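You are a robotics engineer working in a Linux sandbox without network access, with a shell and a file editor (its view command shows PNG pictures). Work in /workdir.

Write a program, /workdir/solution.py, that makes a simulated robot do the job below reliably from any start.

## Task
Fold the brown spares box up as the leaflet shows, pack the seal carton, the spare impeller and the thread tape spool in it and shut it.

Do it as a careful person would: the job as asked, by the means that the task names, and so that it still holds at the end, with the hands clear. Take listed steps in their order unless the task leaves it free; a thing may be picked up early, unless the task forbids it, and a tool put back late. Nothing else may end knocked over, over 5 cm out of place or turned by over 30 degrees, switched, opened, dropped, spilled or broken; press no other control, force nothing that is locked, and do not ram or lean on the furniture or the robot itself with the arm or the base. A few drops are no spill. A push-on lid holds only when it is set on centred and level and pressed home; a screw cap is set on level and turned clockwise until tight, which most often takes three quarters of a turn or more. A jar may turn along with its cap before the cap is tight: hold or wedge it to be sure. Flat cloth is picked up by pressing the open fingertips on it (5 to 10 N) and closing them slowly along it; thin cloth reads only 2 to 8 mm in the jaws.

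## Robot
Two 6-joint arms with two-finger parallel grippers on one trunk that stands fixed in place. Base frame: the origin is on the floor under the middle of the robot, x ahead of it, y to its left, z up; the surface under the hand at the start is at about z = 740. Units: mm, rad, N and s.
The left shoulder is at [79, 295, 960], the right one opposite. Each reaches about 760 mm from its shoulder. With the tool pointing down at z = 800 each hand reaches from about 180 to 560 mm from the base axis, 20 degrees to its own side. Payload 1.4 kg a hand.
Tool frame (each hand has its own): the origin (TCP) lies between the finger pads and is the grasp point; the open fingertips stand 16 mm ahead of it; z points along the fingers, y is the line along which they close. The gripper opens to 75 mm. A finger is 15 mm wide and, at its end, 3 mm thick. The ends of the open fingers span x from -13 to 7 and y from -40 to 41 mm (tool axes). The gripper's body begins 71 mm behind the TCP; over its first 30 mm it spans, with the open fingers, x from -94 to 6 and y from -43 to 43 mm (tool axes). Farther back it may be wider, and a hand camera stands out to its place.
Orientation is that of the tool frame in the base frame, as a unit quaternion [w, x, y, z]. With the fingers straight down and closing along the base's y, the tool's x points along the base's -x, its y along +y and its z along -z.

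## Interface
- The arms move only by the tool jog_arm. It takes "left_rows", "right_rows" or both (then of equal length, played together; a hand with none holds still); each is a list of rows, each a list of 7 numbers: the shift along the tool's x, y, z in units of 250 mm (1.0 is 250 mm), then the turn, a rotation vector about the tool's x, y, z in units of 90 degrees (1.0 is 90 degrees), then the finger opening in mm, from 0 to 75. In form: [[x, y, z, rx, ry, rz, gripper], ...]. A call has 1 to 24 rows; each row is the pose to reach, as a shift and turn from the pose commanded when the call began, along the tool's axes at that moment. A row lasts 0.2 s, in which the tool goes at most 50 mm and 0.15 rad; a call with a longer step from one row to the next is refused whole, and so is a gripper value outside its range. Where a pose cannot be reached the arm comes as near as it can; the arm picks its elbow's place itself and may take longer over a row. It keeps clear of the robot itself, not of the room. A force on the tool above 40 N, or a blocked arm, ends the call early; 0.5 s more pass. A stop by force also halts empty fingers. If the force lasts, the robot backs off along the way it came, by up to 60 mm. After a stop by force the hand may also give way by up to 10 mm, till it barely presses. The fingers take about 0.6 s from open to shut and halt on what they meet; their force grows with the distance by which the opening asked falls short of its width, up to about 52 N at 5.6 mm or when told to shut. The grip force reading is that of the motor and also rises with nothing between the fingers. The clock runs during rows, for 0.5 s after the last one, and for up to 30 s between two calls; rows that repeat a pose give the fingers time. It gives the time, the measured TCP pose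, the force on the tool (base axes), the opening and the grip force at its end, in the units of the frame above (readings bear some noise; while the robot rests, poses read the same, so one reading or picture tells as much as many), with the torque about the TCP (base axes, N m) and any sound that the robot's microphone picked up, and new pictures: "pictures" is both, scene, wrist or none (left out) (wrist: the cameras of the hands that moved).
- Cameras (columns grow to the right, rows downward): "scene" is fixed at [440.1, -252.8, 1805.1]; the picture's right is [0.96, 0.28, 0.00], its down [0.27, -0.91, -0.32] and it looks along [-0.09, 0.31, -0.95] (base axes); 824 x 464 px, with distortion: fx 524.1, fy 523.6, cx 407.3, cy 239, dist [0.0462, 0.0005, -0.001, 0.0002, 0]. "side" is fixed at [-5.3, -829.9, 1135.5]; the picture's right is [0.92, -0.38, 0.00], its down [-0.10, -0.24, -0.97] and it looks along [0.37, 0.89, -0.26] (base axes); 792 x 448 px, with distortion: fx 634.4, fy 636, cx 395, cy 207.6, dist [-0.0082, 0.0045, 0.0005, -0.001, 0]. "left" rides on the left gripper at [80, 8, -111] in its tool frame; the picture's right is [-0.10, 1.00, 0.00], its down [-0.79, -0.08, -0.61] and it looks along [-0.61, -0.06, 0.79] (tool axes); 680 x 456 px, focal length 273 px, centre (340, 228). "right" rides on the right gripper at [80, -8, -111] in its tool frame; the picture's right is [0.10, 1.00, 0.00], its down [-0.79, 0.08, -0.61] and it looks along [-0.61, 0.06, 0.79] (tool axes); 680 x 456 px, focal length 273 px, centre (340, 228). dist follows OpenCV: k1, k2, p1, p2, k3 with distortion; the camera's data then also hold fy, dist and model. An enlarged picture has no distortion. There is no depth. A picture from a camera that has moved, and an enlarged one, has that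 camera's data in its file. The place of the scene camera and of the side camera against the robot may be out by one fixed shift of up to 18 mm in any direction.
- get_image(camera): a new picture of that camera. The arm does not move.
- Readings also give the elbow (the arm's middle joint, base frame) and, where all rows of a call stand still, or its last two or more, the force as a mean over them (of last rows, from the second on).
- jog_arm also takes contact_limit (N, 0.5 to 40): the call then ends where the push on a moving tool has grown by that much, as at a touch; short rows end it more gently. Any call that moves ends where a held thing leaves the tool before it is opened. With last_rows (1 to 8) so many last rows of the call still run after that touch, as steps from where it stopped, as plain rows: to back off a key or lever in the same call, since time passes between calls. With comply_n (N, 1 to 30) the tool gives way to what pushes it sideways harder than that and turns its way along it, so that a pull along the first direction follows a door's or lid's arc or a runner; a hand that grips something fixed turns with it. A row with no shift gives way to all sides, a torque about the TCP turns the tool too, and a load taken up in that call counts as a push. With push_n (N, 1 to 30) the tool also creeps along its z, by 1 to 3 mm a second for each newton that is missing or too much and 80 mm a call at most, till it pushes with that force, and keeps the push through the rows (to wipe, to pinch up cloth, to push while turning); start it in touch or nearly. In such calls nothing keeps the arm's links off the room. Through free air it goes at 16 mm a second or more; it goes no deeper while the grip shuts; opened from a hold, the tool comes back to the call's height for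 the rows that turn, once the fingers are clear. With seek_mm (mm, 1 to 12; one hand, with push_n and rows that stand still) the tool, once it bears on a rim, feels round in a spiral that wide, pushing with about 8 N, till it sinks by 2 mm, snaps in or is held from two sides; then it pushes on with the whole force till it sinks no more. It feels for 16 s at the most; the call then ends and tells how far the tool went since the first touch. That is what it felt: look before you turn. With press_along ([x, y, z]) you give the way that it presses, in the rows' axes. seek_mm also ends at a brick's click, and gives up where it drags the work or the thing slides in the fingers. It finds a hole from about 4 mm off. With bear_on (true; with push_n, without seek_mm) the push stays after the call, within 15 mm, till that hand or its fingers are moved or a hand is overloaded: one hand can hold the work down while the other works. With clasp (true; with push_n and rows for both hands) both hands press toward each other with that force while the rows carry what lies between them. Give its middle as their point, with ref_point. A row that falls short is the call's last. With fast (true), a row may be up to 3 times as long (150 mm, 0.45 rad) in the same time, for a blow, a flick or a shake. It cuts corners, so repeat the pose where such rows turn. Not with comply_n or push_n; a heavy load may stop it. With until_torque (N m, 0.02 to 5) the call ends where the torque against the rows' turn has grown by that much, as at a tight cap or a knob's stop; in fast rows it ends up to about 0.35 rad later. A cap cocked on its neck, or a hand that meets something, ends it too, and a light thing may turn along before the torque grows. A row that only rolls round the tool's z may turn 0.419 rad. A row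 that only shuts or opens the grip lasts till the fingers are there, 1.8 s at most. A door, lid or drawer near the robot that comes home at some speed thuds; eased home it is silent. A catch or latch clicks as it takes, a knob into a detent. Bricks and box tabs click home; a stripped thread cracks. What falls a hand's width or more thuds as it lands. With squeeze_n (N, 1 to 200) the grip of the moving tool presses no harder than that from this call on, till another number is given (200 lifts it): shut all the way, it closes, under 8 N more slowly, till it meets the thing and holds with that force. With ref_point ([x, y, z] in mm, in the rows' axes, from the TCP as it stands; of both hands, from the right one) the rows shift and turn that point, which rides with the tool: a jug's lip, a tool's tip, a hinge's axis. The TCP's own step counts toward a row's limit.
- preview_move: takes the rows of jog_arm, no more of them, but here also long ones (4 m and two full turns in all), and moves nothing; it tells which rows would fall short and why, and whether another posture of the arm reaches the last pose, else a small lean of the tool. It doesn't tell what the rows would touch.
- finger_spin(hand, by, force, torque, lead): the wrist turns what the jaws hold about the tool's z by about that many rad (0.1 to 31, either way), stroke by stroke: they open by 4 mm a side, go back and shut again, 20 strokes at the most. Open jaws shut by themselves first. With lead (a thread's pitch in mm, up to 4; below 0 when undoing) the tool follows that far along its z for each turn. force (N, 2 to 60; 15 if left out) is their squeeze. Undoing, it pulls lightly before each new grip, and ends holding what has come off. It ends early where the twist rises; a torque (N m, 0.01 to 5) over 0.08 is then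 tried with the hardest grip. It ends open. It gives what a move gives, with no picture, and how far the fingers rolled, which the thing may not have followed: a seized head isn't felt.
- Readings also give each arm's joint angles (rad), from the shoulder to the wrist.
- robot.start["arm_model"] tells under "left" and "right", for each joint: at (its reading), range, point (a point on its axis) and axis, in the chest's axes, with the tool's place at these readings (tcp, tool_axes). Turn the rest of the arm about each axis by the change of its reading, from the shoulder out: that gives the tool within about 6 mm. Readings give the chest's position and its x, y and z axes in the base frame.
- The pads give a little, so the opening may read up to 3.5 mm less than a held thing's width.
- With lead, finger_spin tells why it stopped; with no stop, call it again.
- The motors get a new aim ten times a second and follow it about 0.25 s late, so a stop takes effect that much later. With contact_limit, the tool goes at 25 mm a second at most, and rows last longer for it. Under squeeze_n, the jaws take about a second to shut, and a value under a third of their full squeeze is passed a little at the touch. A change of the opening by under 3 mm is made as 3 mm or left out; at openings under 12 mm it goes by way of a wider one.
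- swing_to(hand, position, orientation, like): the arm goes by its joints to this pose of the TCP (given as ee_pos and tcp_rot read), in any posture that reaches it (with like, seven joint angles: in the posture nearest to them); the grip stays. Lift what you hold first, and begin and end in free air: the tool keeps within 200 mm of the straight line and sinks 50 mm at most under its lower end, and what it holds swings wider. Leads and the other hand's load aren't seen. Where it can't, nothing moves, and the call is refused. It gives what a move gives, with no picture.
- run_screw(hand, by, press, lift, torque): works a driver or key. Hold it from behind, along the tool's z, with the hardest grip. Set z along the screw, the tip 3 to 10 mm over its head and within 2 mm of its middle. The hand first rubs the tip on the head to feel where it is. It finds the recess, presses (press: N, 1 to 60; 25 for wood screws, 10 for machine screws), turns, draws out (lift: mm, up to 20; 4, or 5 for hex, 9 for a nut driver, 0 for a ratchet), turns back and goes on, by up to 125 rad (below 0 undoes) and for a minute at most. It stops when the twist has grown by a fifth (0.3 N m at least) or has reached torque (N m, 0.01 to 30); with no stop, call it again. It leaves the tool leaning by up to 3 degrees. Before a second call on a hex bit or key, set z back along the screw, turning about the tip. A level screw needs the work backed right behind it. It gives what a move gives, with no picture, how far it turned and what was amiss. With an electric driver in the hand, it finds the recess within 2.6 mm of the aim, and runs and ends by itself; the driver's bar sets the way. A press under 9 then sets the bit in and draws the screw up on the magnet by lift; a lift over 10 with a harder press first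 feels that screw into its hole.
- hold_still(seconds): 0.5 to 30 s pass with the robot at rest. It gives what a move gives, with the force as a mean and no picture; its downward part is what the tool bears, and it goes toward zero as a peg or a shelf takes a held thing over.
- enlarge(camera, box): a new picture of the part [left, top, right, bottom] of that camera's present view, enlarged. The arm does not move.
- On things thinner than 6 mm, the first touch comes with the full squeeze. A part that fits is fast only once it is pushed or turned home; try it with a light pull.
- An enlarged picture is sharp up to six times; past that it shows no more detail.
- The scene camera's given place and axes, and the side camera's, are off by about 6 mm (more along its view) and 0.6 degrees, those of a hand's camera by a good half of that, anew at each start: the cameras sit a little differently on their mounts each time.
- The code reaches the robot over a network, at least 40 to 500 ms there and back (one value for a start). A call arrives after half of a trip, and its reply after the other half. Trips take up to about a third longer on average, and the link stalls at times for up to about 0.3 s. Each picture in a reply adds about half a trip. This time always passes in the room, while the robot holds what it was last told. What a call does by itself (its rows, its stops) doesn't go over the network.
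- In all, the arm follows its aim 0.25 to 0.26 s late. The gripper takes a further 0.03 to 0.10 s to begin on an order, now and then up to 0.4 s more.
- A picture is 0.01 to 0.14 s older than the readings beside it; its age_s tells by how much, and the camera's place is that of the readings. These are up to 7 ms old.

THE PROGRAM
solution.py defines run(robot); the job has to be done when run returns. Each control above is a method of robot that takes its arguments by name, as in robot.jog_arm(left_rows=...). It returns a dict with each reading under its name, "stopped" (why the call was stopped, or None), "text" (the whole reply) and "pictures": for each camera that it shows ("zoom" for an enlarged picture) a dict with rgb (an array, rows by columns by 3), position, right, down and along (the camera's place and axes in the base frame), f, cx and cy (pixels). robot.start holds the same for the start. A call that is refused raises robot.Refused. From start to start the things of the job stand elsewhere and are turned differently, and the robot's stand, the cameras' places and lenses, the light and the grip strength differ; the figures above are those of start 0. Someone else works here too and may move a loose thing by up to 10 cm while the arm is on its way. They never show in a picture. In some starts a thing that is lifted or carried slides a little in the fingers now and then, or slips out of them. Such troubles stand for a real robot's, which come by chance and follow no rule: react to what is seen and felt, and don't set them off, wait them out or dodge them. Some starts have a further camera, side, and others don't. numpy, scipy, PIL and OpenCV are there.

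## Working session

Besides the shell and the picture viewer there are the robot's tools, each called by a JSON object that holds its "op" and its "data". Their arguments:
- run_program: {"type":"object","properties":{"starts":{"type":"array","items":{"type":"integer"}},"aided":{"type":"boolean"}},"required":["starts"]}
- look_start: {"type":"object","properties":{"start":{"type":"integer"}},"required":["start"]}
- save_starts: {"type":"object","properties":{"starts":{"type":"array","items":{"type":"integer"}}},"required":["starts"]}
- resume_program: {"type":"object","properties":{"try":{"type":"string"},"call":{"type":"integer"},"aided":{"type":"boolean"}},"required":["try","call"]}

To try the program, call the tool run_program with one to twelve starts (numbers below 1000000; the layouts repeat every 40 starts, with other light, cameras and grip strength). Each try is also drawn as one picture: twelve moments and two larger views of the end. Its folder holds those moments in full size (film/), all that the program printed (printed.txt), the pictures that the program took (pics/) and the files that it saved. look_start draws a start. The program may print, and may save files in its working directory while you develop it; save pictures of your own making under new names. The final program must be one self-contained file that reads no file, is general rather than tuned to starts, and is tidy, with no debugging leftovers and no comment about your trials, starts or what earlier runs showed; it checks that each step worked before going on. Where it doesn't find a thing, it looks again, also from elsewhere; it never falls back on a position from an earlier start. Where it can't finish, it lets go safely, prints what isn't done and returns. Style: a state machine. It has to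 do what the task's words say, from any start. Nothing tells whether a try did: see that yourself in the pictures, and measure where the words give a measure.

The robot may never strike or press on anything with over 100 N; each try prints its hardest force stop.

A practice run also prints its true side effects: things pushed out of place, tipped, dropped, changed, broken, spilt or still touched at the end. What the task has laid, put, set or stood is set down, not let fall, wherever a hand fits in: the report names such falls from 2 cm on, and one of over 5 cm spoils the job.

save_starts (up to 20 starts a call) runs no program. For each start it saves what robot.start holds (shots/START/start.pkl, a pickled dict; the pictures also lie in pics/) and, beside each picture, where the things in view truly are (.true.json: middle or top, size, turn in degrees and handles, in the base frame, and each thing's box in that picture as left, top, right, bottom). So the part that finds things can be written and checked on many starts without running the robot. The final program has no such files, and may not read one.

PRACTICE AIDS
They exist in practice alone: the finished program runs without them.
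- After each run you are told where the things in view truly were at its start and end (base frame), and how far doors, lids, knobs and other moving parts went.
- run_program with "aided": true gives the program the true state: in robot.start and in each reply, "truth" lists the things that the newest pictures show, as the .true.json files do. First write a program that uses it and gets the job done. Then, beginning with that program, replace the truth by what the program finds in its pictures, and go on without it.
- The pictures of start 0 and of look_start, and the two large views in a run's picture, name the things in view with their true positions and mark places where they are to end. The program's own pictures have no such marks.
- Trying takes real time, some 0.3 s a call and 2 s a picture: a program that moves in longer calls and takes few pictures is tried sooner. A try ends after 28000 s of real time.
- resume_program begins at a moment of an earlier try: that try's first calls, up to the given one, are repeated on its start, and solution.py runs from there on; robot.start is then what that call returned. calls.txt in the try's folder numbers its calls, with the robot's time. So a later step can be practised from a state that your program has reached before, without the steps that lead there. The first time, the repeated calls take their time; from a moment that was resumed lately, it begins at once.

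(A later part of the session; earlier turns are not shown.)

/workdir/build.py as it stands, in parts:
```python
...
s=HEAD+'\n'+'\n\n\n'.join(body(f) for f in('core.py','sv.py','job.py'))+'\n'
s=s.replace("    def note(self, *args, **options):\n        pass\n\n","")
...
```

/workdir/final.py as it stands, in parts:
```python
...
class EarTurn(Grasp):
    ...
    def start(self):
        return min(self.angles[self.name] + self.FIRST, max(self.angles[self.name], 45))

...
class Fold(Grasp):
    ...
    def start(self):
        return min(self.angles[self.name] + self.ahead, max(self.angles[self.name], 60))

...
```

```bash
cd /workdir && cat > solution.py <<'E'
def run(robot):
    print({k: v for k, v in robot.start.items() if k.startswith('left_') or k == 'stopped'})
E
grep -h " deep\| top\| again" runs/117_start3*/log.txt runs/114_start*/log.txt | cut -c1-200 | head -70; sed -n 1,80p dev.py
```

```text
 deep 0 -2.67 [ 1.6  1.8 -2.4] {'LF': 88.3, 'T': 6.2, 'I': 4.1} [418, 208] 155.0 [   1.6 -103.1   40.9] F[-1.3  0.3  1.1] g2.5/50.5 hold 11.0
 deep -1.78 2.58 [ 1.4 -0.4  2.6] {'F': 49.2, 'T': -1.3, 'I': 9.7} [418, 208] 155.0 [   1.4 -105.3   45.9] F[-0.8 -1.3  1. ] g2.3/50.1 hold 10.7
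 deep -0.41 -0.36 [ 0.5  0.1 -0.5] {'F': 47.6, 'T': 2.7, 'I': 8.0} [418, 208] 155.0 [   0.5 -104.8   42.8] F[-1.3 -0.8 -0.2] g2.3/49.9 hold 10.6
 top {'F': 22.6, 'T': 90.1, 'I': 10.3} [418, 208] 155.0 [  -0.5 -117.4   25.8] F[-0.3  0.5  6. ] g2.3/50.3 hold 10.8
 again {'F': 85.8, 'T': 33.9, 'I': 2.7, 'RF': 89.2} [418, 208] 155.0 [ -0.8 -68.6  58.9] F[-0.3 -2.6  2.1] g2.3/50.3 hold 11.1
 deep 0 0.28 [-0.9 -0.3  0.3] {'F': 47.3, 'T': 3.5, 'I': 6.4} [396, 272] -157.0 [  -0.9 -105.4   43.4] F[-1.3  0.9 -0.3] g2.2/52.0 hold 12.9
 top {'F': 26.1, 'T': 84.0, 'I': 14.3} [396, 272] -157.0 [  -0.8 -117.5   28.7] F[-0.8  0.4  7. ] g2.8/52.3 hold 12.2
 again {'F': 86.6, 'T': 33.5, 'I': 2.6, 'RF': 89.2} [396, 272] -157.0 [ -0.3 -70.   58.1] F[ 0.7 -3.2  4. ] g2.2/52.5 hold 11.7
 deep 0 1.37 [ 0.6 -2.2  0.1] {'RF': 88.1, 'F': 44.9, 'I': 13.5} [465, 299] -170.0 [   0.6 -106.6   43.8] F[-0.3  0.6  0. ] g2.4/56.9 hold 10.5
 top {'F': 14.1, 'T': 90.1, 'I': 18.6} [465, 299] -170.0 [  -0.6 -119.    20.6] F[ 1.1 -0.2  2.3] g2.5/57.2 hold 10.1
 again {'F': 82.3, 'T': 34.4, 'I': 6.0} [465, 299] -170.0 [ -0.7 -70.8  60.3] F[ 2.  -2.4  2.9] g2.2/56.8 hold 10.2
 deep 0 -0.02 [3.  1.5 1.6] {'F': 48.5, 'I': 7.6} [316, -49] 1.0 [   3.  -104.4   44. ] F[ 0.7 -0.1  0.8] g2.3/52.0 hold 9.6
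 top {'F': 16.1, 'T': 96.1, 'I': 11.6} [316, -49] 1.0 [   3.6 -119.4   21. ] F[ 0.8 -0.1  3.1] g2.6/51.8 hold 9.8
 again {'F': 83.8, 'T': 36.3, 'I': 3.4} [316, -49] 1.0 [  2.4 -71.2  58. ] F[ 0.4 -4.5  3.3] g2.1/52.4 hold 9.6
 deep 0 -0.53 [-1.   0.5 -0.6] {'F': 46.4, 'T': 2.5, 'I': 7.9} [336, 46] 7.0 [  -1.  -105.2   42. ] F[ 0.  -0.8  0.6] g2.5/52.0 hold 8.6
 top {'F': 26.8, 'T': 84.8, 'I': 11.1} [336, 46] 7.0 [  -1.7 -114.5   29.3] F[-0.7  0.9  7.4] g2.5/52.2 hold 8.5
 again {'F': 85.6, 'T': 33.5, 'I': 3.1} [336, 46] 7.0 [ -2.6 -67.9  58.5] F[-0.2 -4.3  2.3] g2.2/51.8 hold 8.9
 deep 0 -1.09 [-0.6 -0.7 -1.7] {'T': 4.2, 'I': 8.5} [386, 184] 155.0 [  -0.6 -106.7   40.5] F[ 0.8 -0.2  1. ] g2.5/52.8 hold 9.3
 deep -0.83 -0.85 [ 2.   0.6 -1.1] {'F': 45.3, 'I': 7.1} [386, 184] 155.0 [   2.  -105.4   41.2] F[ 1.5 -0.6  0.4] g2.5/53.4 hold 9.0
 top {'F': 25.7, 'T': 86.3, 'I': 11.8} [386, 183] 155.0 [   0.7 -117.4   28.3] F[-1.6  1.2  7.1] g2.5/53.0 hold 9.1
 again {'F': 85.1, 'T': 34.5, 'I': 2.6} [386, 183] 155.0 [  0.3 -69.3  58.5] F[ 1.3 -2.7  2.4] g2.2/53.1 hold 9.8
 deep 0 1.21 [ 0.8 -0.9  0.7] {'T': -2.2, 'I': 12.9} [389, 239] 161.0 [   0.8 -105.2   44.5] F[ 0.5 -0.4 -0.1] g2.2/60.0 hold 10.3
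 top {'F': 12.9, 'T': 85.1, 'I': 24.9} [389, 239] 161.0 [   0.3 -119.8   20.2] F[-1.  -0.   3.6] g2.3/60.3 hold 10.1
 again {'F': 83.0, 'T': 33.9, 'I': 6.7} [389, 239] 161.0 [ -0.9 -70.2  60.9] F[ 0.3 -3.1  3.1] g2.1/59.9 hold 10.4
 deep 0 -0.98 [ 0.2 -0.5 -1.5] {'T': 6.1, 'LF': 88.8, 'I': 4.8} [470, 236] 178.0 [   0.2 -104.1   42.9] F[1.3 1.1 0.4] g2.6/50.0 hold 10.1
 top {'F': 26.9, 'T': 84.5, 'I': 12.6} [470, 237] 178.0 [   0.3 -119.4   29. ] F[0.1 0.4 8.5] g2.6/50.8 hold 11.2
 again {'F': 89.3, 'T': 30.7, 'RF': 89.5, 'I': 2.3} [470, 237] 178.0 [  0.4 -68.1  57.8] F[ 1.9 -2.4  2.9] g2.3/49.7 hold 11.4
 deep 0 -0.2 [-2.6  0.5  0.1] {'T': 3.2, 'I': 8.7} [358, 61] -169.0 [  -2.6 -105.5   41.3] F[0.5 0.5 1.3] g2.4/58.0 hold 10.5
 top {'F': 27.1, 'T': 83.8, 'I': 12.6} [357, 61] -169.0 [  -1.1 -116.4   28.3] F[-1.6  0.7  7. ] g2.4/58.0 hold 11.4
 again {'F': 88.0, 'T': 30.5, 'RF': 89.4, 'LF': 89.4, 'I': 3.3} [357, 61] -169.0 [ -0.4 -68.3  56.9] F[ 0.1 -2.7  2.4] g2.4/57.9 hold 11.3
 deep 0 1.23 [-2.4 -2.4  0.4] {'F': 45.5, 'I': 14.3, 'LF': 88.2} [424, 220] 165.0 [  -2.4 -107.1   43.9] F[0.9 1.8 0.5] g2.4/55.6 hold 10.4
 top {'F': 14.8, 'T': 89.3, 'I': 19.2} [424, 220] 165.0 [  -2.9 -119.3   21.3] F[-1.8 -0.6  3.5] g2.6/55.7 hold 10.4
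 again {'F': 83.0, 'T': 33.5, 'I': 6.7} [424, 220] 165.0 [ -2.8 -71.2  60.2] F[ 0.8 -2.1  2.2] g2.2/56.0 hold 10.9
 deep 0 2.38 [-0.8 -1.1  2.3] {'F': 48.4, 'T': -2.4, 'I': 11.6} [416, 184] 157.0 [  -0.8 -105.8   45.8] F[ 1.   0.4 -0.8] g2.3/59.4 hold 9.6
 deep 1.25 -3.43 [ 0.7  1.7 -3.2] {'T': 6.5, 'I': 3.5} [416, 184] 157.0 [   0.7 -103.    40.3] F[ 0.2 -0.6  2.9] g2.3/58.7 hold 9.9
 deep -0.99 -0.98 [-0.1  0.3 -0.9] {'T': 3.8, 'I': 6.1} [416, 184] 157.0 [  -0.1 -104.4   42.5] F[-0.3 -0.7  1.9] g2.3/58.9 hold 10.5
 top {'F': 27.2, 'T': 86.3, 'I': 9.4} [416, 184] 157.0 [  -1.  -117.    29.5] F[-1.2  0.6  8.3] g2.3/59.3 hold 10.3
 again {'F': 89.6, 'T': 29.9, 'RF': 89.8, 'I': 2.2} [416, 184] 157.0 [ -1.6 -66.4  58.4] F[ 1.5 -2.3  1.2] g2.3/59.1 hold 10.3
 deep 0 -0.19 [-0.  -0.4 -0.5] {'RF': 88.1, 'F': 47.3, 'T': 3.8, 'I': 6.1} [355, 12] 7.0 [  -0.  -105.9   42.2] F[ 0.6 -1.5  3.2] g2.2/59.8 hold 10.1
 top {'F': 28.1, 'T': 84.8, 'I': 9.3, 'LF': 88.1} [356, 12] 7.0 [  -0.2 -115.8   28.9] F[ 2.1 -0.1  7.4] g2.6/59.0 hold 12.1
 again {'RF': 89.2, 'F': 85.7, 'T': 34.1, 'I': 2.2, 'LF': 89.1} [356, 12] 7.0 [ -2.  -69.8  56.4] F[-1.  -4.   2.9] g2.2/59.2 hold 10.5
 deep 0 0.38 [2.5 0.5 0.3] {'F': 49.2, 'T': 2.4, 'I': 6.3} [449, 318] 180.0 [   2.5 -104.2   43.8] F[0.  0.6 0.4] g2.3/57.4 hold 10.0
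 top {'F': 23.6, 'T': 89.7, 'I': 10.3} [449, 318] 180.0 [   2.1 -118.8   26.2] F[-1.4 -0.5  7. ] g2.4/56.5 hold 9.2
 again {'RF': 89.6, 'F': 88.3, 'T': 32.6, 'I': 1.3} [449, 318] 180.0 [  1.1 -68.5  58.8] F[ 3.2 -2.2  1.9] g2.2/56.9 hold 10.7
 deep 0 0.37 [ 1.5 -0.8  0.3] {'T': 2.8, 'RF': 88.2, 'I': 8.2} [375, 54] 14.0 [   1.5 -104.6   44.6] F[ 0.4 -0.7  0.5] g2.4/57.9 hold 11.5
 top {'F': 19.8, 'T': 94.1, 'I': 9.2} [375, 54] 14.0 [   2.2 -118.9   23.3] F[-0.6 -0.   5.2] g2.4/58.0 hold 10.9
 again {'F': 85.8, 'T': 33.5, 'LF': 89.1, 'RF': 89.2, 'I': 2.6} [375, 54] 14.0 [  2.3 -68.7  58.1] F[-0.3 -4.2  3.4] g2.1/58.2 hold 10.5
 deep 0 1.48 [-0.8 -0.6  1.2] {'RF': 88.2, 'I': 9.7} [406, 31] 31.0 [  -0.8 -106.3   43.8] F[-1.1  0.2 -0.2] g2.4/57.6 hold 10.8
 top {'F': 10.7, 'T': 97.9, 'I': 15.0} [406, 31] 31.0 [  -0.6 -119.9   17.1] F[-1.5 -0.6  2.5] g2.4/58.0 hold 11.0
 again {'F': 85.5, 'T': 34.8, 'I': 3.4} [405, 31] 31.0 [ -0.  -69.2  60.4] F[ 1.2 -2.6  4.7] g2.2/57.9 hold 11.2
 deep 0 0.94 [ 0.2 -1.7 -0. ] {'T': 2.9, 'I': 9.0} [363, 326] 176.0 [   0.2 -107.6   42.2] F[-1.8 -1.1  0.2] g2.3/55.2 hold 10.2
 top {'F': 19.9, 'T': 93.0, 'I': 9.9} [363, 326] 176.0 [  -1.2 -118.9   24.5] F[-0.9  0.4  3.9] g2.3/54.5 hold 10.8
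 again {'F': 87.0, 'T': 32.5, 'I': 2.7, 'RF': 89.3} [363, 326] 176.0 [ -1.  -69.2  59.2] F[ 2.1 -3.6 -0.1] g2.3/55.4 hold 11.4
 deep 0 -2.11 [ 1.2  0.8 -2.3] {'T': 3.2, 'I': 8.8} [486, 253] 179.0 [   1.2 -104.1   41. ] F[-1.  -2.   1.1] g2.6/49.7 hold 11.2
 deep -1.45 0.73 [ 1.3 -1.1 -0.1] {'T': 0.3, 'I': 11.6} [486, 253] 178.0 [   1.3 -106.1   43.1] F[-0.2  0.6  0.1] g2.3/50.5 hold 13.1
 top {'F': 11.4, 'T': 93.6, 'I': 17.9} [486, 253] 178.0 [   0.4 -117.6   17.8] F[ 0.  -0.6  2.6] g2.6/49.9 hold 12.6
 again {'F': 80.5, 'T': 38.5, 'I': 4.4} [486, 253] 178.0 [  0.6 -70.7  58.4] F[ 0.9 -3.5  4.3] g2.3/50.3 hold 11.6
 deep 0 3.87 [-5.1 -5.1  2.4] {'LF': 88.3, 'F': 44.8, 'T': -2.2, 'I': 15.2} [396, 103] 149.0 [  -5.1 -110.    45.7] F[-0.2 -1.   0.2] g2.1/53.7 hold 10.3
 deep 2.14 -3.58 [ 0.5  1.7 -3.4] {'F': 46.4, 'T': 7.4, 'I': 4.4} [395, 103] 149.0 [   0.5 -103.2   40. ] F[0.  0.1 0.4] g2.4/53.8 hold 9.4
 deep -0.18 2.04 [-3.7 -1.7  2.2] {'T': -1.7, 'I': 11.9} [395, 103] 149.0 [  -3.7 -106.5   45.5] F[-0.2 -0.8  0.4] g2.2/53.6 hold 9.1
 deep 0.86 2.1 [-2.3 -0.7  2.6] {'F': 48.4, 'T': -2.7} [395, 103] 149.0 [  -2.3 -105.5   45.9] F[-1.8 -1.5 -0.2] g2.1/53.5 hold 9.4
 top {'F': 12.9, 'T': 70.9, 'I': 38.1} [395, 103] 149.0 [  -3.8 -119.1   22.7] F[-1.4 -0.5  3.9] g2.3/54.2 hold 9.5
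 again {'F': 80.0, 'T': 33.0, 'I': 10.2} [395, 103] 149.0 [ -4.  -71.4  63.6] F[ 3.1 -2.9  3.3] g2.1/53.9 hold 10.4
 deep 0 -2.41 [ 1.6  0.3 -3.1] {'T': 6.9, 'I': 4.0, 'LF': 87.7} [408, 31] 177.0 [   1.6 -104.4   40.4] F[0.8 0.1 2.3] g2.4/53.9 hold 12.0
 deep -1.63 0.35 [ 0.5 -0.9 -0.3] {'T': 3.2, 'I': 7.4} [408, 31] 177.0 [   0.5 -105.6   43.2] F[ 1.2 -0.8  1.8] g2.2/53.9 hold 11.9
 top {'F': 23.5, 'T': 88.9, 'I': 10.3} [408, 31] 177.0 [  -0.5 -118.2   27. ] F[-0.1 -0.8  6.6] g2.4/54.0 hold 12.4
 again {'F': 84.9, 'T': 35.5, 'I': 1.8, 'LF': 89.1} [408, 31] 177.0 [ -0.3 -69.5  57.9] F[ 0.6 -3.5  3.8] g2.2/54.3 hold 12.1
 deep 0 2.58 [-2.5 -2.3  2.1] {'T': -0.8, 'I': 11.1} [435, 281] 172.0 [  -2.5 -106.9   45.7] F[ 0.5  1.  -0.2] g2.4/57.7 hold 12.3
 deep 1.37 -0.29 [-2.7  1.4  1.1] {'F': 49.8, 'T': 1.6, 'I': 6.6} [435, 281] 172.0 [  -2.7 -103.2   44.7] F[1.5 1.3 0.1] g2.4/58.0 hold 12.1
 top {'F': 25.6, 'T': 88.1, 'I': 9.6} [435, 281] 172.0 [  -3.  -117.5   28.7] F[-0.7  1.2  6.7] g2.4/57.8 hold 12.3
from core import *
import pickle,glob
np.set_printoptions(precision=1,suppress=True,linewidth=200)
SH={'left side':'L','right side':'R','front wall':'F','wall top':'T','inner wall':'I','back wall':'B','lid':'lid','lid flap':'flap','left front ear':'LF','right front ear':'RF','left back ear':'LB','right back ear':'RB','left lid wing':'LW','right lid wing':'RW'}
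def things(r):
    t=r['truth']; t=t['things'] if isinstance(t,dict) else t
    return {x['name']:x for x in t}
class Dev:
    """truth helpers"""
    def __init__(s,rig,aided=True): s.rig=rig; s.ang={}; s.said={}; s.n=0; s.th={}; s.cams={}; s.aided=aided
    def upd(s):
        for cam in('scene','side'):
            try: r=s.rig.robot.get_image(camera=cam)
            except Exception: continue
            s.cams[cam]=r['pictures'][cam]; d=things(r); s.th.update(d)
            for n,x in d.items():
                if 'now' in x and n[17:] in SH: s.ang[SH[n[17:]]]=round(x['now'],1)
    def loc(s,p): Rb,tb=s.rig.belief.box(); return Rb.T@(p-tb)
    def say(s,t,h=None,pic=None):
        s.upd(); Rb,tb=s.rig.belief.box()
        for n in('seal carton','spare impeller','thread tape spool'):
            if n in s.th and n in t: x=s.th[n]; t+=f" true {x['centre']} yaw {x['yaw']} tilt {x['tilt']} inbox {s.loc(np.array(x['centre']))}"
        ch={k:v for k,v in s.ang.items() if abs(v-s.said.get(k,0))>.9}; s.said.update(ch); b=s.th['brown spares box']; Rb=s.rig.belief.box()[0]
        a=s.rig.arms.get(h); snd=[l for l in s.rig.reply['text'].split('\n') if 'sound' in l or 'heard' in l]
        print(t,ch,[int(x) for x in b['centre'][:2]],b['yaw'],*(['tilt',b['tilt'],b['centre'][2]] if b['tilt'] else []),*([f"{s.loc(s.rig.tip(h)[0])} F{Rb.T@a.felt} g{a.gap}/{a.squeeze}"] if h else []),*([f'hold {s.rig.arms[other(h)].felt[2]}'] if h and s.rig.arms[other(h)].force.any() else []))
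        if pic: s.pic(*pic)
    def pic(s,at=(0,0,30),half=130,cam='side'):
        Rb,tb=s.rig.belief.box(); P=s.cams[cam]; d=Rb@np.array(at,float)+tb-P['position']; z=d@P['along']; u=P['cx']+P['f']*(d@P['right'])/z; v=P['cy']+P['f']*(d@P['down'])/z
        w=half*P['f']/z; H,W=P['rgb'].shape[:2]; hh=w*H/W; u=np.clip(u,w,W-w); v=np.clip(v,hh,H-hh)
        r=s.rig.robot.enlarge(camera=cam,box=[int(u-w),int(v-hh),int(u+w),int(v+hh)]); cv2.imwrite(f'e{s.n:02d}_{cam}.png',r['pictures']['zoom']['rgb'][...,::-1]); s.n+=1
    def fit(s,v=None):
        v=v or s.rig.last_view; im=np.clip(v.rgb[...,::-1]*(110/v.rgb.mean())**.7,0,255).astype('u1'); im[v.hidden>0]//=2
        if hasattr(v,'fit'):
            for u,g in zip(*v.fit[1:]): cv2.circle(im,tuple(u.round().astype(int).tolist()),1,(0,255,255) if g else (0,0,255),-1)
        cv2.imwrite(f'e{s.n:02d}_fit.png',im); s.n+=1
    def seed(s):
        b=s.th['brown spares box']; B=s.rig.belief; B.renew(B.BOX,[*b['centre'][:2],rad(b['yaw'])],[2,2,.01]); B.expect(.5,**s.ang)
        for n in('seal carton','spare impeller','thread tape spool'):
            if n in s.th: s.rig.obstacles[n]=shell([-28,-28,-12],[28,28,12])+s.th[n]['centre']
    def leaflet(s,c,yaw): P=shell([-210,-96,-133],[210,96,133],8); P=np.array([(x,-96+192*t,-133+266*t) for x in range(-210,211,14) for t in np.linspace(0,1,24)]); s.rig.obstacles['leaflet']=P@turn(Z,rad(yaw)).T+c
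    def save(s,name):
        r=s.rig; print('SAVE',name,'call',r.robot.n); rob=r.robot; r.robot=None; lv=r.__dict__.pop('last_view',None); rp=r.reply; r.reply={k:v for k,v in rp.items() if k!='pictures'}
        pickle.dump((r,rob.n,s.ang,s.th,s.said),open(f'/workdir/state/{name}.pkl','wb')); r.robot=rob; r.last_view=lv
class Count:
    def __init__(s,robot,n=0): s.robot=robot; s.n=n; s.start=robot.start; s.Refused=robot.Refused
    def __getattr__(s,k):
        f=getattr(s.robot,k)
        def g(**kw):
            s.n+=1; r=f(**kw)
            odd=[l for l in r.get('text','').split('\n') if l and not l.startswith(('left_','right_','chest','time','left joints','right joints','stops so far'))] if k not in('get_image','enlarge') and type(s.robot).__name__!='Fake' else []
            if odd: print('  #',s.n,' | '.join(odd)[:260])
            return r
        return g
_see=Belief.see_box; _n=[0]
def see_box(self,view,*a,**k):
    before=pickle.dumps(self); f=_see(self,view,*a,**k)
    if DUMP[0] and getattr(view,'dumped',0)==0:
        view.dumped=1; v=object.__new__(View); v.__dict__={k:x for k,x in view.__dict__.items() if k not in('brown','red','light','blue','card','fit')}
        if f<.9: pickle.dump((before,v,f),open(f'look{_n[0]:03d}{"" if f else "X"}.pkl','wb')); print(f'  (look{_n[0]:03d} {view.camera} {f:.2f})')
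        _n[0]+=1
    return f
DUMP=[False]; Belief.see_box=see_box
def load_look(fn):
    b,v,f=pickle.load(open(fn,'rb')); w=View(dict(rgb=v.rgb,right=v.axes[0],down=v.axes[1],along=v.axes[2],position=v.place,f=1,cx=0,cy=0),v.camera); w.__dict__.update(v.__dict__); b=pickle.loads(b); w.hide_shelf(*b.camera(w)); return b,w,f
def draw(v):
    im=np.clip(v.rgb[...,::-1]*(110/v.rgb.mean())**.7,0,255).astype('u1'); im[v.hidden>0]//=2
    if hasattr(v,'fit'):
        for u,g in zip(*v.fit[1:]): cv2.circle(im,tuple(u.round().astype(int).tolist()),1,(0,255,255) if g else (0,0,255),-1)
    return im

def remask(v,gap=None):
    pass

_settle=Rig.settle
def settle(self,hand,*a,**k):
    arm=self.arms[hand]; n=self.robot.n; e=lambda: self.tip(hand)[0]-arm.chain.tip(self.aim(hand))[0]
    e0=e(); _settle(self,hand,*a,**k)
    if DUMP[0] and np.linalg.norm(e())>1.6: print('  settle',e0,'->',e(),self.robot.n-n,'calls; trim',arm.trim*1e3)
Rig.settle=settle
```

{"op": "resume_program", "data": {"try": "124_start344", "call": 335, "aided": true}}

```text
start 344: the program ran to its end; ended at 863 s after 0 calls; force stops 0; side effects: sp tape on the floor; sp box front is still touched; sp box roll is still touched; sp box inner is still touched; sp box lid is still touched; picture: runs/126_start344/film.png
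truly, at the start (base frame, mm): brown spares box middle [374.0, 235.0, 741.0], turned -156.0 degrees; seal carton middle [261.0, 5.0, 752.0], turned 48.0 degrees; brown spares box inside top [374.0, 233.0, 743.0], turned -156.0 degrees; spare impeller middle [258.0, -147.0, 751.0], turned -9.0 degrees; thread tape spool middle [493.0, -109.0, 749.0], turned 67.0 degrees; brown spares box right side middle [269.0, 189.0, 741.0], turned to -0.0 degrees (shut 90.0, open 0.0); brown spares box back wall middle [411.0, 148.0, 741.0], turned to -0.0 degrees (shut 90.0, open 0.0); brown spares box right back ear middle [306.0, 104.0, 741.0], turned to 0.0 degrees (shut 90.0, open 0.0); brown spares box right lid wing middle [354.0, 23.0, 741.0], turned to 0.0 degrees (shut 90.0, open 0.0); brown spares box front wall middle [336.0, 321.0, 741.0], turned to -0.0 degrees (shut 90.0, open 0.0); brown spares box right front ear middle [232.0, 274.0, 741.0], turned to -0.0 degrees (shut 90.0, open 0.0); brown spares box wall top middle [324.0, 349.0, 741.0], turned to -0.0 degrees (shut 90.0, open 0.0); brown spares box left side middle [478.0, 280.0, 741.0], turned to -0.0 degrees (shut 90.0, open 0.0); brown spares box lid middle [447.0, 67.0, 741.0], turned to -0.0 degrees (shut 90.0, open 0.0); brown spares box left back ear middle [515.0, 196.0, 741.0], turned to 0.0 degrees (shut 90.0, open 0.0); brown spares box inner wall middle [311.0, 377.0, 741.0], turned to -0.0 degrees (shut 90.0, open 0.0)
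truly, at the end (base frame, mm): brown spares box middle [473.0, 97.0, 742.0], turned 171.0 degrees; seal carton middle [261.0, 5.0, 752.0], turned 48.0 degrees; brown spares box inside top [472.0, 95.0, 743.0], turned 171.0 degrees; spare impeller middle [258.0, -147.0, 751.0], turned -9.0 degrees; thread tape spool middle [461.0, -504.0, 9.0], turned 155.0 degrees; brown spares box inner wall middle [481.0, 149.0, 796.0], turned to 105.2 degrees (shut 90.0, open 0.0); brown spares box wall top middle [484.0, 175.0, 798.0], turned to 11.2 degrees (shut 90.0, open 0.0); brown spares box lid middle [445.0, -85.0, 741.0], turned to 0.1 degrees (shut 90.0, open 0.0); brown spares box front wall middle [484.0, 169.0, 768.0], turned to 76.4 degrees (shut 90.0, open 0.0); brown spares box back wall middle [459.0, 3.0, 742.0], turned to -0.2 degrees (shut 90.0, open 0.0); brown spares box right front ear middle [424.0, 169.0, 770.0], turned to 88.1 degrees (shut 90.0, open 0.0); brown spares box left front ear middle [540.0, 151.0, 770.0], turned to 88.2 degrees (shut 90.0, open 0.0); brown spares box left back ear middle [521.0, 24.0, 771.0], turned to 87.4 degrees (shut 90.0, open 0.0); brown spares box right side middle [386.0, 110.0, 769.0], turned to 87.1 degrees (shut 90.0, open 0.0); brown spares box left lid wing middle [546.0, -103.0, 742.0], turned to 0.8 degrees (shut 90.0, open 0.0); brown spares box right back ear middle [405.0, 42.0, 771.0], turned to 87.9 degrees (shut 90.0, open 0.0)
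truly, parts that move: brown spares box right side turns from 90 (shut) to 0 (open) degrees: -0 at the start, -0 to 146.3 on the way, 87.1 at the end; brown spares box back wall turns from 90 (shut) to 0 (open) degrees: -0 at the start, -1 to 2.2 on the way, -0.2 at the end; brown spares box right back ear turns from 90 (shut) to 0 (open) degrees: 0 at the start, -23.3 to 148.2 on the way, 87.9 at the end; brown spares box right lid wing turns from 90 (shut) to 0 (open) degrees: 0 at the start, 0 to 0.9 on the way, 0.6 at the end; brown spares box front wall turns from 90 (shut) to 0 (open) degrees: -0 at the start, -2.8 to 89.1 on the way, 76.4 at the end; brown spares box right front ear turns from 90 (shut) to 0 (open) degrees: -0 at the start, -23 to 147.8 on the way, 88.1 at the end; brown spares box wall top turns from 90 (shut) to 0 (open) degrees: -0 at the start, -13 to 64 on the way, 11.2 at the end; brown spares box left side turns from 90 (shut) to 0 (open) degrees: -0 at the start, -0 to 148.6 on the way, 87.2 at the end
{'stopped': None, 'left_ee_pos': [476.5, 154.9, 804.9], 'left_tcp_rot': [0.058, 0.088, 0.994, 0.022], 'left_wrist_force': [-1.7, 0.3, 12.5], 'left_moment': [0.22, -0.12, -0.01], 'left_finger_gap': 52.4, 'left_gripper_force': 56.2, 'left_joint angles': [0.346, 0.867, 0.0, 1.274, 0.897, 1.644, 0.166], 'left_elbow': [267.9, 225.0, 1131.1]}
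```

```bash
cd /workdir && python - <<'E'
import glob
L=[l.split() for l in open('runs/124_start344/calls.txt')]
G=[l[0] for l in L if l[3]=='get_image']
P=sorted((f.split('/')[-1][:-4] for f in glob.glob('runs/124_start344/pics/*.png')),key=lambda s:int(s.split('_')[0]))
print(len(G),len(P)); print(P[:8],G[:8])
print([(g,p) for g,p in zip(G,P[len(P)-len(G):]) if 240<int(g)<400])
E
sed -n 255,330p runs/124_start344/calls.txt | tr '\n' ';'; grep -n "def dwell" -A12 core.py
```

```text
153 157
['000_scene', '000_left', '000_right', '000_side', '008_scene', '009_right', '012_left', '017_right'] ['6', '7', '9', '13', '16', '17', '18', '20']
[('241', '276_right'), ('246', '281_left'), ('253', '289_left'), ('255', '291_scene'), ('259', '295_left'), ('263', '299_left'), ('264', '300_scene'), ('268', '304_right'), ('272', '308_left'), ('279', '316_left'), ('281', '318_scene'), ('285', '322_left'), ('289', '326_left'), ('290', '327_scene'), ('294', '331_right'), ('298', '335_left'), ('308', '346_left'), ('310', '348_left'), ('327', '366_left'), ('329', '368_left'), ('344', '384_scene'), ('346', '386_left'), ('350', '390_right'), ('351', '391_scene'), ('356', '396_right'), ('360', '400_left'), ('388', '429_left'), ('390', '431_scene'), ('398', '439_right')]
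255 642.2 s get_image;256 647.0 s jog_arm;257 652.6 s jog_arm;258 654.7 s jog_arm;259 654.8 s get_image;260 657.6 s jog_arm;261 660.1 s jog_arm;262 663.9 s jog_arm;263 664.0 s get_image;264 664.2 s get_image;265 670.0 s jog_arm;266 671.4 s jog_arm;267 676.5 s jog_arm;268 676.5 s get_image;269 678.3 s jog_arm;270 679.4 s jog_arm;271 684.1 s jog_arm;272 684.1 s get_image;273 687.8 s jog_arm;274 693.2 s jog_arm;275 695.0 s jog_arm;276 707.5 s hold_still;277 710.7 s jog_arm;278 713.9 s jog_arm;279 713.9 s get_image;280 715.7 s jog_arm;281 715.9 s get_image;282 722.9 s jog_arm;283 728.5 s jog_arm;284 729.4 s jog_arm;285 729.5 s get_image;286 732.6 s jog_arm;287 735.3 s jog_arm;288 738.7 s jog_arm;289 738.7 s get_image;290 739.0 s get_image;291 744.8 s jog_arm;292 750.3 s jog_arm;293 754.5 s jog_arm;294 754.6 s get_image;295 756.3 s jog_arm;296 757.5 s jog_arm;297 761.9 s jog_arm;298 762.0 s get_image;299 764.0 s jog_arm;300 765.1 s jog_arm;301 766.1 s jog_arm;302 768.5 s jog_arm;303 771.6 s jog_arm;304 776.2 s jog_arm;305 783.8 s hold_still;306 787.8 s jog_arm;307 790.7 s jog_arm;308 790.8 s get_image;309 792.0 s jog_arm;310 792.0 s get_image;311 795.0 s jog_arm;312 796.0 s jog_arm;313 800.9 s jog_arm;314 802.5 s jog_arm;315 803.4 s jog_arm;316 804.4 s jog_arm;317 805.4 s jog_arm;318 806.3 s jog_arm;319 807.3 s jog_arm;320 808.3 s jog_arm;321 812.3 s jog_arm;322 816.9 s jog_arm;323 827.5 s hold_still;324 832.0 s jog_arm;325 841.6 s hold_still;326 846.6 s jog_arm;327 846.6 s get_image;328 850.7 s jog_arm;329 850.7 s get_image;330 852.9 s jog_arm;892:    def dwell(self, seconds):
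893-        self.take(self.robot.hold_still(seconds=seconds))
894-
895-    def back_off(self, hand):
896-        """Sets down what a hand carries, lets go and draws the fingers out."""
897-        arm = self.arms[hand]
898-        if arm.load is not None and arm.gap > 15:
899-            with suppress(Trouble):
900-                self.move(hand, dict(tip=self.tip(hand)[0] * [1, 1, 0] + (BENCH + 5) * Z, step=5), contact_limit=8)
901-        arm.load, arm.aim = None, None
902-        tip, R = self.tip(hand)
903-        if tip[2] > BENCH + 200:
904-            return
```

{"op": "resume_program", "data": {"try": "124_start344", "call": 321, "aided": true}}

```text
start 344: the program ran to its end; ended at 812 s after 0 calls; force stops 0; side effects: sp tape on the floor; sp box roll is still touched; sp box inner is still touched; sp box lid is still touched; picture: runs/127_start344/film.png
truly, at the start (base frame, mm): brown spares box middle [374.0, 235.0, 741.0], turned -156.0 degrees; seal carton middle [261.0, 5.0, 752.0], turned 48.0 degrees; brown spares box inside top [374.0, 233.0, 743.0], turned -156.0 degrees; spare impeller middle [258.0, -147.0, 751.0], turned -9.0 degrees; thread tape spool middle [493.0, -109.0, 749.0], turned 67.0 degrees; brown spares box right side middle [269.0, 189.0, 741.0], turned to -0.0 degrees (shut 90.0, open 0.0); brown spares box back wall middle [411.0, 148.0, 741.0], turned to -0.0 degrees (shut 90.0, open 0.0); brown spares box right back ear middle [306.0, 104.0, 741.0], turned to 0.0 degrees (shut 90.0, open 0.0); brown spares box right lid wing middle [354.0, 23.0, 741.0], turned to 0.0 degrees (shut 90.0, open 0.0); brown spares box front wall middle [336.0, 321.0, 741.0], turned to -0.0 degrees (shut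 90.0, open 0.0); brown spares box right front ear middle [232.0, 274.0, 741.0], turned to -0.0 degrees (shut 90.0, open 0.0); brown spares box wall top middle [324.0, 349.0, 741.0], turned to -0.0 degrees (shut 90.0, open 0.0); brown spares box left side middle [478.0, 280.0, 741.0], turned to -0.0 degrees (shut 90.0, open 0.0); brown spares box lid middle [447.0, 67.0, 741.0], turned to -0.0 degrees (shut 90.0, open 0.0); brown spares box left back ear middle [515.0, 196.0, 741.0], turned to 0.0 degrees (shut 90.0, open 0.0); brown spares box inner wall middle [311.0, 377.0, 741.0], turned to -0.0 degrees (shut 90.0, open 0.0)
truly, at the end (base frame, mm): brown spares box middle [474.0, 97.0, 742.0], turned 171.0 degrees; seal carton middle [261.0, 5.0, 752.0], turned 48.0 degrees; brown spares box inside top [473.0, 95.0, 743.0], turned 171.0 degrees; spare impeller middle [258.0, -147.0, 751.0], turned -9.0 degrees; thread tape spool middle [461.0, -504.0, 9.0], turned 155.0 degrees; brown spares box inner wall middle [493.0, 221.0, 807.0], turned to 13.9 degrees (shut 90.0, open 0.0); brown spares box wall top middle [490.0, 204.0, 783.0], turned to -3.4 degrees (shut 90.0, open 0.0); brown spares box lid middle [446.0, -84.0, 741.0], turned to 0.1 degrees (shut 90.0, open 0.0); brown spares box front wall middle [487.0, 182.0, 761.0], turned to 44.9 degrees (shut 90.0, open 0.0); brown spares box back wall middle [459.0, 4.0, 741.0], turned to 0.0 degrees (shut 90.0, open 0.0); brown spares box right front ear middle [425.0, 169.0, 771.0], turned to 88.1 degrees (shut 90.0, open 0.0); brown spares box left front ear middle [541.0, 151.0, 771.0], turned to 88.1 degrees (shut 90.0, open 0.0); brown spares box left back ear middle [522.0, 24.0, 770.0], turned to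 87.4 degrees (shut 90.0, open 0.0); brown spares box left lid wing middle [546.0, -103.0, 742.0], turned to 0.9 degrees (shut 90.0, open 0.0); brown spares box right back ear middle [406.0, 42.0, 771.0], turned to 88.0 degrees (shut 90.0, open 0.0); brown spares box right lid wing middle [344.0, -72.0, 742.0], turned to 0.6 degrees (shut 90.0, open 0.0)
truly, parts that move: brown spares box right side turns from 90 (shut) to 0 (open) degrees: -0 at the start, -0 to 146.3 on the way, 86.9 at the end; brown spares box back wall turns from 90 (shut) to 0 (open) degrees: -0 at the start, -1 to 1.6 on the way, 0 at the end; brown spares box right back ear turns from 90 (shut) to 0 (open) degrees: 0 at the start, -23.3 to 148.2 on the way, 88 at the end; brown spares box right lid wing turns from 90 (shut) to 0 (open) degrees: 0 at the start, 0 to 0.9 on the way, 0.6 at the end; brown spares box front wall turns from 90 (shut) to 0 (open) degrees: -0 at the start, -2.8 to 83.4 on the way, 44.9 at the end; brown spares box right front ear turns from 90 (shut) to 0 (open) degrees: -0 at the start, -23 to 147.8 on the way, 88.1 at the end; brown spares box wall top turns from 90 (shut) to 0 (open) degrees: -0 at the start, -3.4 to 12.3 on the way, -3.4 at the end; brown spares box left side turns from 90 (shut) to 0 (open) degrees: -0 at the start, -0 to 148.6 on the way, 87.2 at the end
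{'stopped': None, 'left_ee_pos': [490.5, 213.9, 795.6], 'left_tcp_rot': [0.035, 0.045, 0.953, -0.297], 'left_wrist_force': [-0.3, 0.0, -0.4], 'left_moment': [0.09, 0.02, 0.09], 'left_finger_gap': 2.2, 'left_gripper_force': 46.9, 'left_joint angles': [-0.012, 0.949, 0.0, 1.285, 0.866, 0.963, -0.094], 'left_elbow': [294.9, 303.0, 1114.1]}
```

{"op": "resume_program", "data": {"try": "124_start344", "call": 323, "aided": true}}

```text
start 344: the program ran to its end; ended at 827 s after 0 calls; force stops 0; side effects: sp tape on the floor; sp box roll is still touched; sp box inner is still touched; sp box lid is still touched; picture: runs/128_start344/film.png
truly, at the start (base frame, mm): brown spares box middle [374.0, 235.0, 741.0], turned -156.0 degrees; seal carton middle [261.0, 5.0, 752.0], turned 48.0 degrees; brown spares box inside top [374.0, 233.0, 743.0], turned -156.0 degrees; spare impeller middle [258.0, -147.0, 751.0], turned -9.0 degrees; thread tape spool middle [493.0, -109.0, 749.0], turned 67.0 degrees; brown spares box right side middle [269.0, 189.0, 741.0], turned to -0.0 degrees (shut 90.0, open 0.0); brown spares box back wall middle [411.0, 148.0, 741.0], turned to -0.0 degrees (shut 90.0, open 0.0); brown spares box right back ear middle [306.0, 104.0, 741.0], turned to 0.0 degrees (shut 90.0, open 0.0); brown spares box right lid wing middle [354.0, 23.0, 741.0], turned to 0.0 degrees (shut 90.0, open 0.0); brown spares box front wall middle [336.0, 321.0, 741.0], turned to -0.0 degrees (shut 90.0, open 0.0); brown spares box right front ear middle [232.0, 274.0, 741.0], turned to -0.0 degrees (shut 90.0, open 0.0); brown spares box wall top middle [324.0, 349.0, 741.0], turned to -0.0 degrees (shut 90.0, open 0.0); brown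 spares box left side middle [478.0, 280.0, 741.0], turned to -0.0 degrees (shut 90.0, open 0.0); brown spares box lid middle [447.0, 67.0, 741.0], turned to -0.0 degrees (shut 90.0, open 0.0); brown spares box left back ear middle [515.0, 196.0, 741.0], turned to 0.0 degrees (shut 90.0, open 0.0); brown spares box inner wall middle [311.0, 377.0, 741.0], turned to -0.0 degrees (shut 90.0, open 0.0)
truly, at the end (base frame, mm): brown spares box middle [473.0, 97.0, 742.0], turned 172.0 degrees; seal carton middle [261.0, 5.0, 752.0], turned 48.0 degrees; spare impeller middle [258.0, -147.0, 751.0], turned -9.0 degrees; brown spares box inner wall middle [488.0, 204.0, 781.0], turned to 47.4 degrees (shut 90.0, open 0.0); brown spares box wall top middle [490.0, 218.0, 755.0], turned to 64.0 degrees (shut 90.0, open 0.0); brown spares box front wall middle [486.0, 190.0, 746.0], turned to 10.4 degrees (shut 90.0, open 0.0); brown spares box lid middle [445.0, -84.0, 741.0], turned to 0.1 degrees (shut 90.0, open 0.0); brown spares box back wall middle [459.0, 4.0, 742.0], turned to -0.2 degrees (shut 90.0, open 0.0); brown spares box right front ear middle [424.0, 169.0, 771.0], turned to 88.1 degrees (shut 90.0, open 0.0); brown spares box left front ear middle [540.0, 152.0, 770.0], turned to 88.1 degrees (shut 90.0, open 0.0); brown spares box left back ear middle [521.0, 25.0, 771.0], turned to 87.4 degrees (shut 90.0, open 0.0); brown spares box left lid wing middle [546.0, -102.0, 742.0], turned to 0.8 degrees (shut 90.0, open 0.0); brown spares box right back ear middle [405.0, 42.0, 771.0], turned to 88.0 degrees (shut 90.0, open 0.0); brown spares box right lid wing middle [344.0, -72.0, 742.0], turned to 0.6 degrees (shut 90.0, open 0.0); brown spares box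 lid flap middle [433.0, -167.0, 742.0], turned to 0.1 degrees (shut 90.0, open 0.0); brown spares box right side middle [385.0, 110.0, 769.0], turned to 86.8 degrees (shut 90.0, open 0.0)
truly, parts that move: brown spares box right side turns from 90 (shut) to 0 (open) degrees: -0 at the start, -0 to 86.8 on the way, 86.8 at the end; brown spares box back wall turns from 90 (shut) to 0 (open) degrees: -0 at the start, -0.2 to -0 on the way, -0.2 at the end; brown spares box right back ear turns from 90 (shut) to 0 (open) degrees: 0 at the start, 0 to 88 on the way, 88 at the end; brown spares box right lid wing turns from 90 (shut) to 0 (open) degrees: 0 at the start, 0 to 0.6 on the way, 0.6 at the end; brown spares box front wall turns from 90 (shut) to 0 (open) degrees: -0 at the start, -0 to 44.9 on the way, 10.4 at the end; brown spares box right front ear turns from 90 (shut) to 0 (open) degrees: -0 at the start, -0 to 88.1 on the way, 88.1 at the end; brown spares box wall top turns from 90 (shut) to 0 (open) degrees: -0 at the start, -3.4 to 64 on the way, 64 at the end; brown spares box left side turns from 90 (shut) to 0 (open) degrees: -0 at the start, -0 to -0 on the way, -0 at the end
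{'stopped': None, 'left_ee_pos': [488.5, 212.0, 774.7], 'left_tcp_rot': [0.073, 0.11, 0.95, 0.284], 'left_wrist_force': [0.1, 0.8, 3.0], 'left_mean force': [-0.37, 0.61, 3.52], 'left_moment': [-0.13, 0.03, 0.02], 'left_finger_gap': 2.4, 'left_gripper_force': 47.8, 'left_joint angles': [0.401, 1.037, 0.0, 1.201, 0.925, 2.166, 0.178], 'left_elbow': [288.0, 203.0, 1094.0]}
```

{"op": "resume_program", "data": {"try": "124_start344", "call": 327, "aided": true}}

```text
start 344: the program ran to its end; ended at 847 s after 0 calls; force stops 0; side effects: sp tape on the floor; sp box lid is still touched; picture: runs/129_start344/film.png
truly, at the start (base frame, mm): brown spares box middle [374.0, 235.0, 741.0], turned -156.0 degrees; seal carton middle [261.0, 5.0, 752.0], turned 48.0 degrees; brown spares box inside top [374.0, 233.0, 743.0], turned -156.0 degrees; spare impeller middle [258.0, -147.0, 751.0], turned -9.0 degrees; thread tape spool middle [493.0, -109.0, 749.0], turned 67.0 degrees; brown spares box right side middle [269.0, 189.0, 741.0], turned to -0.0 degrees (shut 90.0, open 0.0); brown spares box back wall middle [411.0, 148.0, 741.0], turned to -0.0 degrees (shut 90.0, open 0.0); brown spares box right back ear middle [306.0, 104.0, 741.0], turned to 0.0 degrees (shut 90.0, open 0.0); brown spares box right lid wing middle [354.0, 23.0, 741.0], turned to 0.0 degrees (shut 90.0, open 0.0); brown spares box front wall middle [336.0, 321.0, 741.0], turned to -0.0 degrees (shut 90.0, open 0.0); brown spares box right front ear middle [232.0, 274.0, 741.0], turned to -0.0 degrees (shut 90.0, open 0.0); brown spares box wall top middle [324.0, 349.0, 741.0], turned to -0.0 degrees (shut 90.0, open 0.0); brown spares box left side middle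 [478.0, 280.0, 741.0], turned to -0.0 degrees (shut 90.0, open 0.0); brown spares box lid middle [447.0, 67.0, 741.0], turned to -0.0 degrees (shut 90.0, open 0.0); brown spares box left back ear middle [515.0, 196.0, 741.0], turned to 0.0 degrees (shut 90.0, open 0.0); brown spares box inner wall middle [311.0, 377.0, 741.0], turned to -0.0 degrees (shut 90.0, open 0.0)
truly, at the end (base frame, mm): brown spares box middle [472.0, 97.0, 742.0], turned 172.0 degrees; seal carton middle [261.0, 5.0, 752.0], turned 48.0 degrees; brown spares box inside top [472.0, 96.0, 743.0], turned 172.0 degrees; spare impeller middle [258.0, -147.0, 751.0], turned -9.0 degrees; brown spares box lid middle [445.0, -84.0, 741.0], turned to 0.0 degrees (shut 90.0, open 0.0); brown spares box back wall middle [459.0, 4.0, 741.0], turned to -0.0 degrees (shut 90.0, open 0.0); brown spares box inner wall middle [488.0, 199.0, 812.0], turned to 23.2 degrees (shut 90.0, open 0.0); brown spares box wall top middle [488.0, 204.0, 782.0], turned to 36.1 degrees (shut 90.0, open 0.0); brown spares box left back ear middle [521.0, 25.0, 770.0], turned to 87.4 degrees (shut 90.0, open 0.0); brown spares box left lid wing middle [546.0, -102.0, 742.0], turned to 0.8 degrees (shut 90.0, open 0.0); brown spares box right back ear middle [405.0, 42.0, 771.0], turned to 88.0 degrees (shut 90.0, open 0.0); brown spares box right lid wing middle [344.0, -72.0, 742.0], turned to 0.6 degrees (shut 90.0, open 0.0); brown spares box front wall middle [485.0, 183.0, 760.0], turned to 42.6 degrees (shut 90.0, open 0.0); brown spares box right front ear middle [424.0, 169.0, 771.0], turned to 88.2 degrees (shut 90.0, open 0.0); brown spares box lid flap middle [433.0, -168.0, 742.0], turned to 0.1 degrees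 (shut 90.0, open 0.0); brown spares box left front ear middle [540.0, 152.0, 770.0], turned to 88.1 degrees (shut 90.0, open 0.0)
truly, parts that move: brown spares box right side turns from 90 (shut) to 0 (open) degrees: -0 at the start, -0 to 86.8 on the way, 86.8 at the end; brown spares box back wall turns from 90 (shut) to 0 (open) degrees: -0 at the start, -0.2 to -0 on the way, -0 at the end; brown spares box right back ear turns from 90 (shut) to 0 (open) degrees: 0 at the start, 0 to 88 on the way, 88 at the end; brown spares box right lid wing turns from 90 (shut) to 0 (open) degrees: 0 at the start, 0 to 0.6 on the way, 0.6 at the end; brown spares box front wall turns from 90 (shut) to 0 (open) degrees: -0 at the start, -0 to 79.2 on the way, 42.6 at the end; brown spares box right front ear turns from 90 (shut) to 0 (open) degrees: -0 at the start, -0 to 88.4 on the way, 88.2 at the end; brown spares box wall top turns from 90 (shut) to 0 (open) degrees: -0 at the start, -3.4 to 64 on the way, 36.1 at the end; brown spares box left side turns from 90 (shut) to 0 (open) degrees: -0 at the start, -0 to -0 on the way, -0 at the end
{'stopped': None, 'left_ee_pos': [479.3, 175.3, 875.1], 'left_tcp_rot': [0.064, 0.103, 0.978, 0.168], 'left_wrist_force': [-1.1, 0.3, -0.5], 'left_moment': [0.0, 0.0, -0.01], 'left_finger_gap': 75.0, 'left_gripper_force': 0.0, 'left_joint angles': [0.407, 0.864, 0.0, 1.037, 1.218, 1.932, 0.192], 'left_elbow': [262.9, 213.0, 1131.1]}
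```

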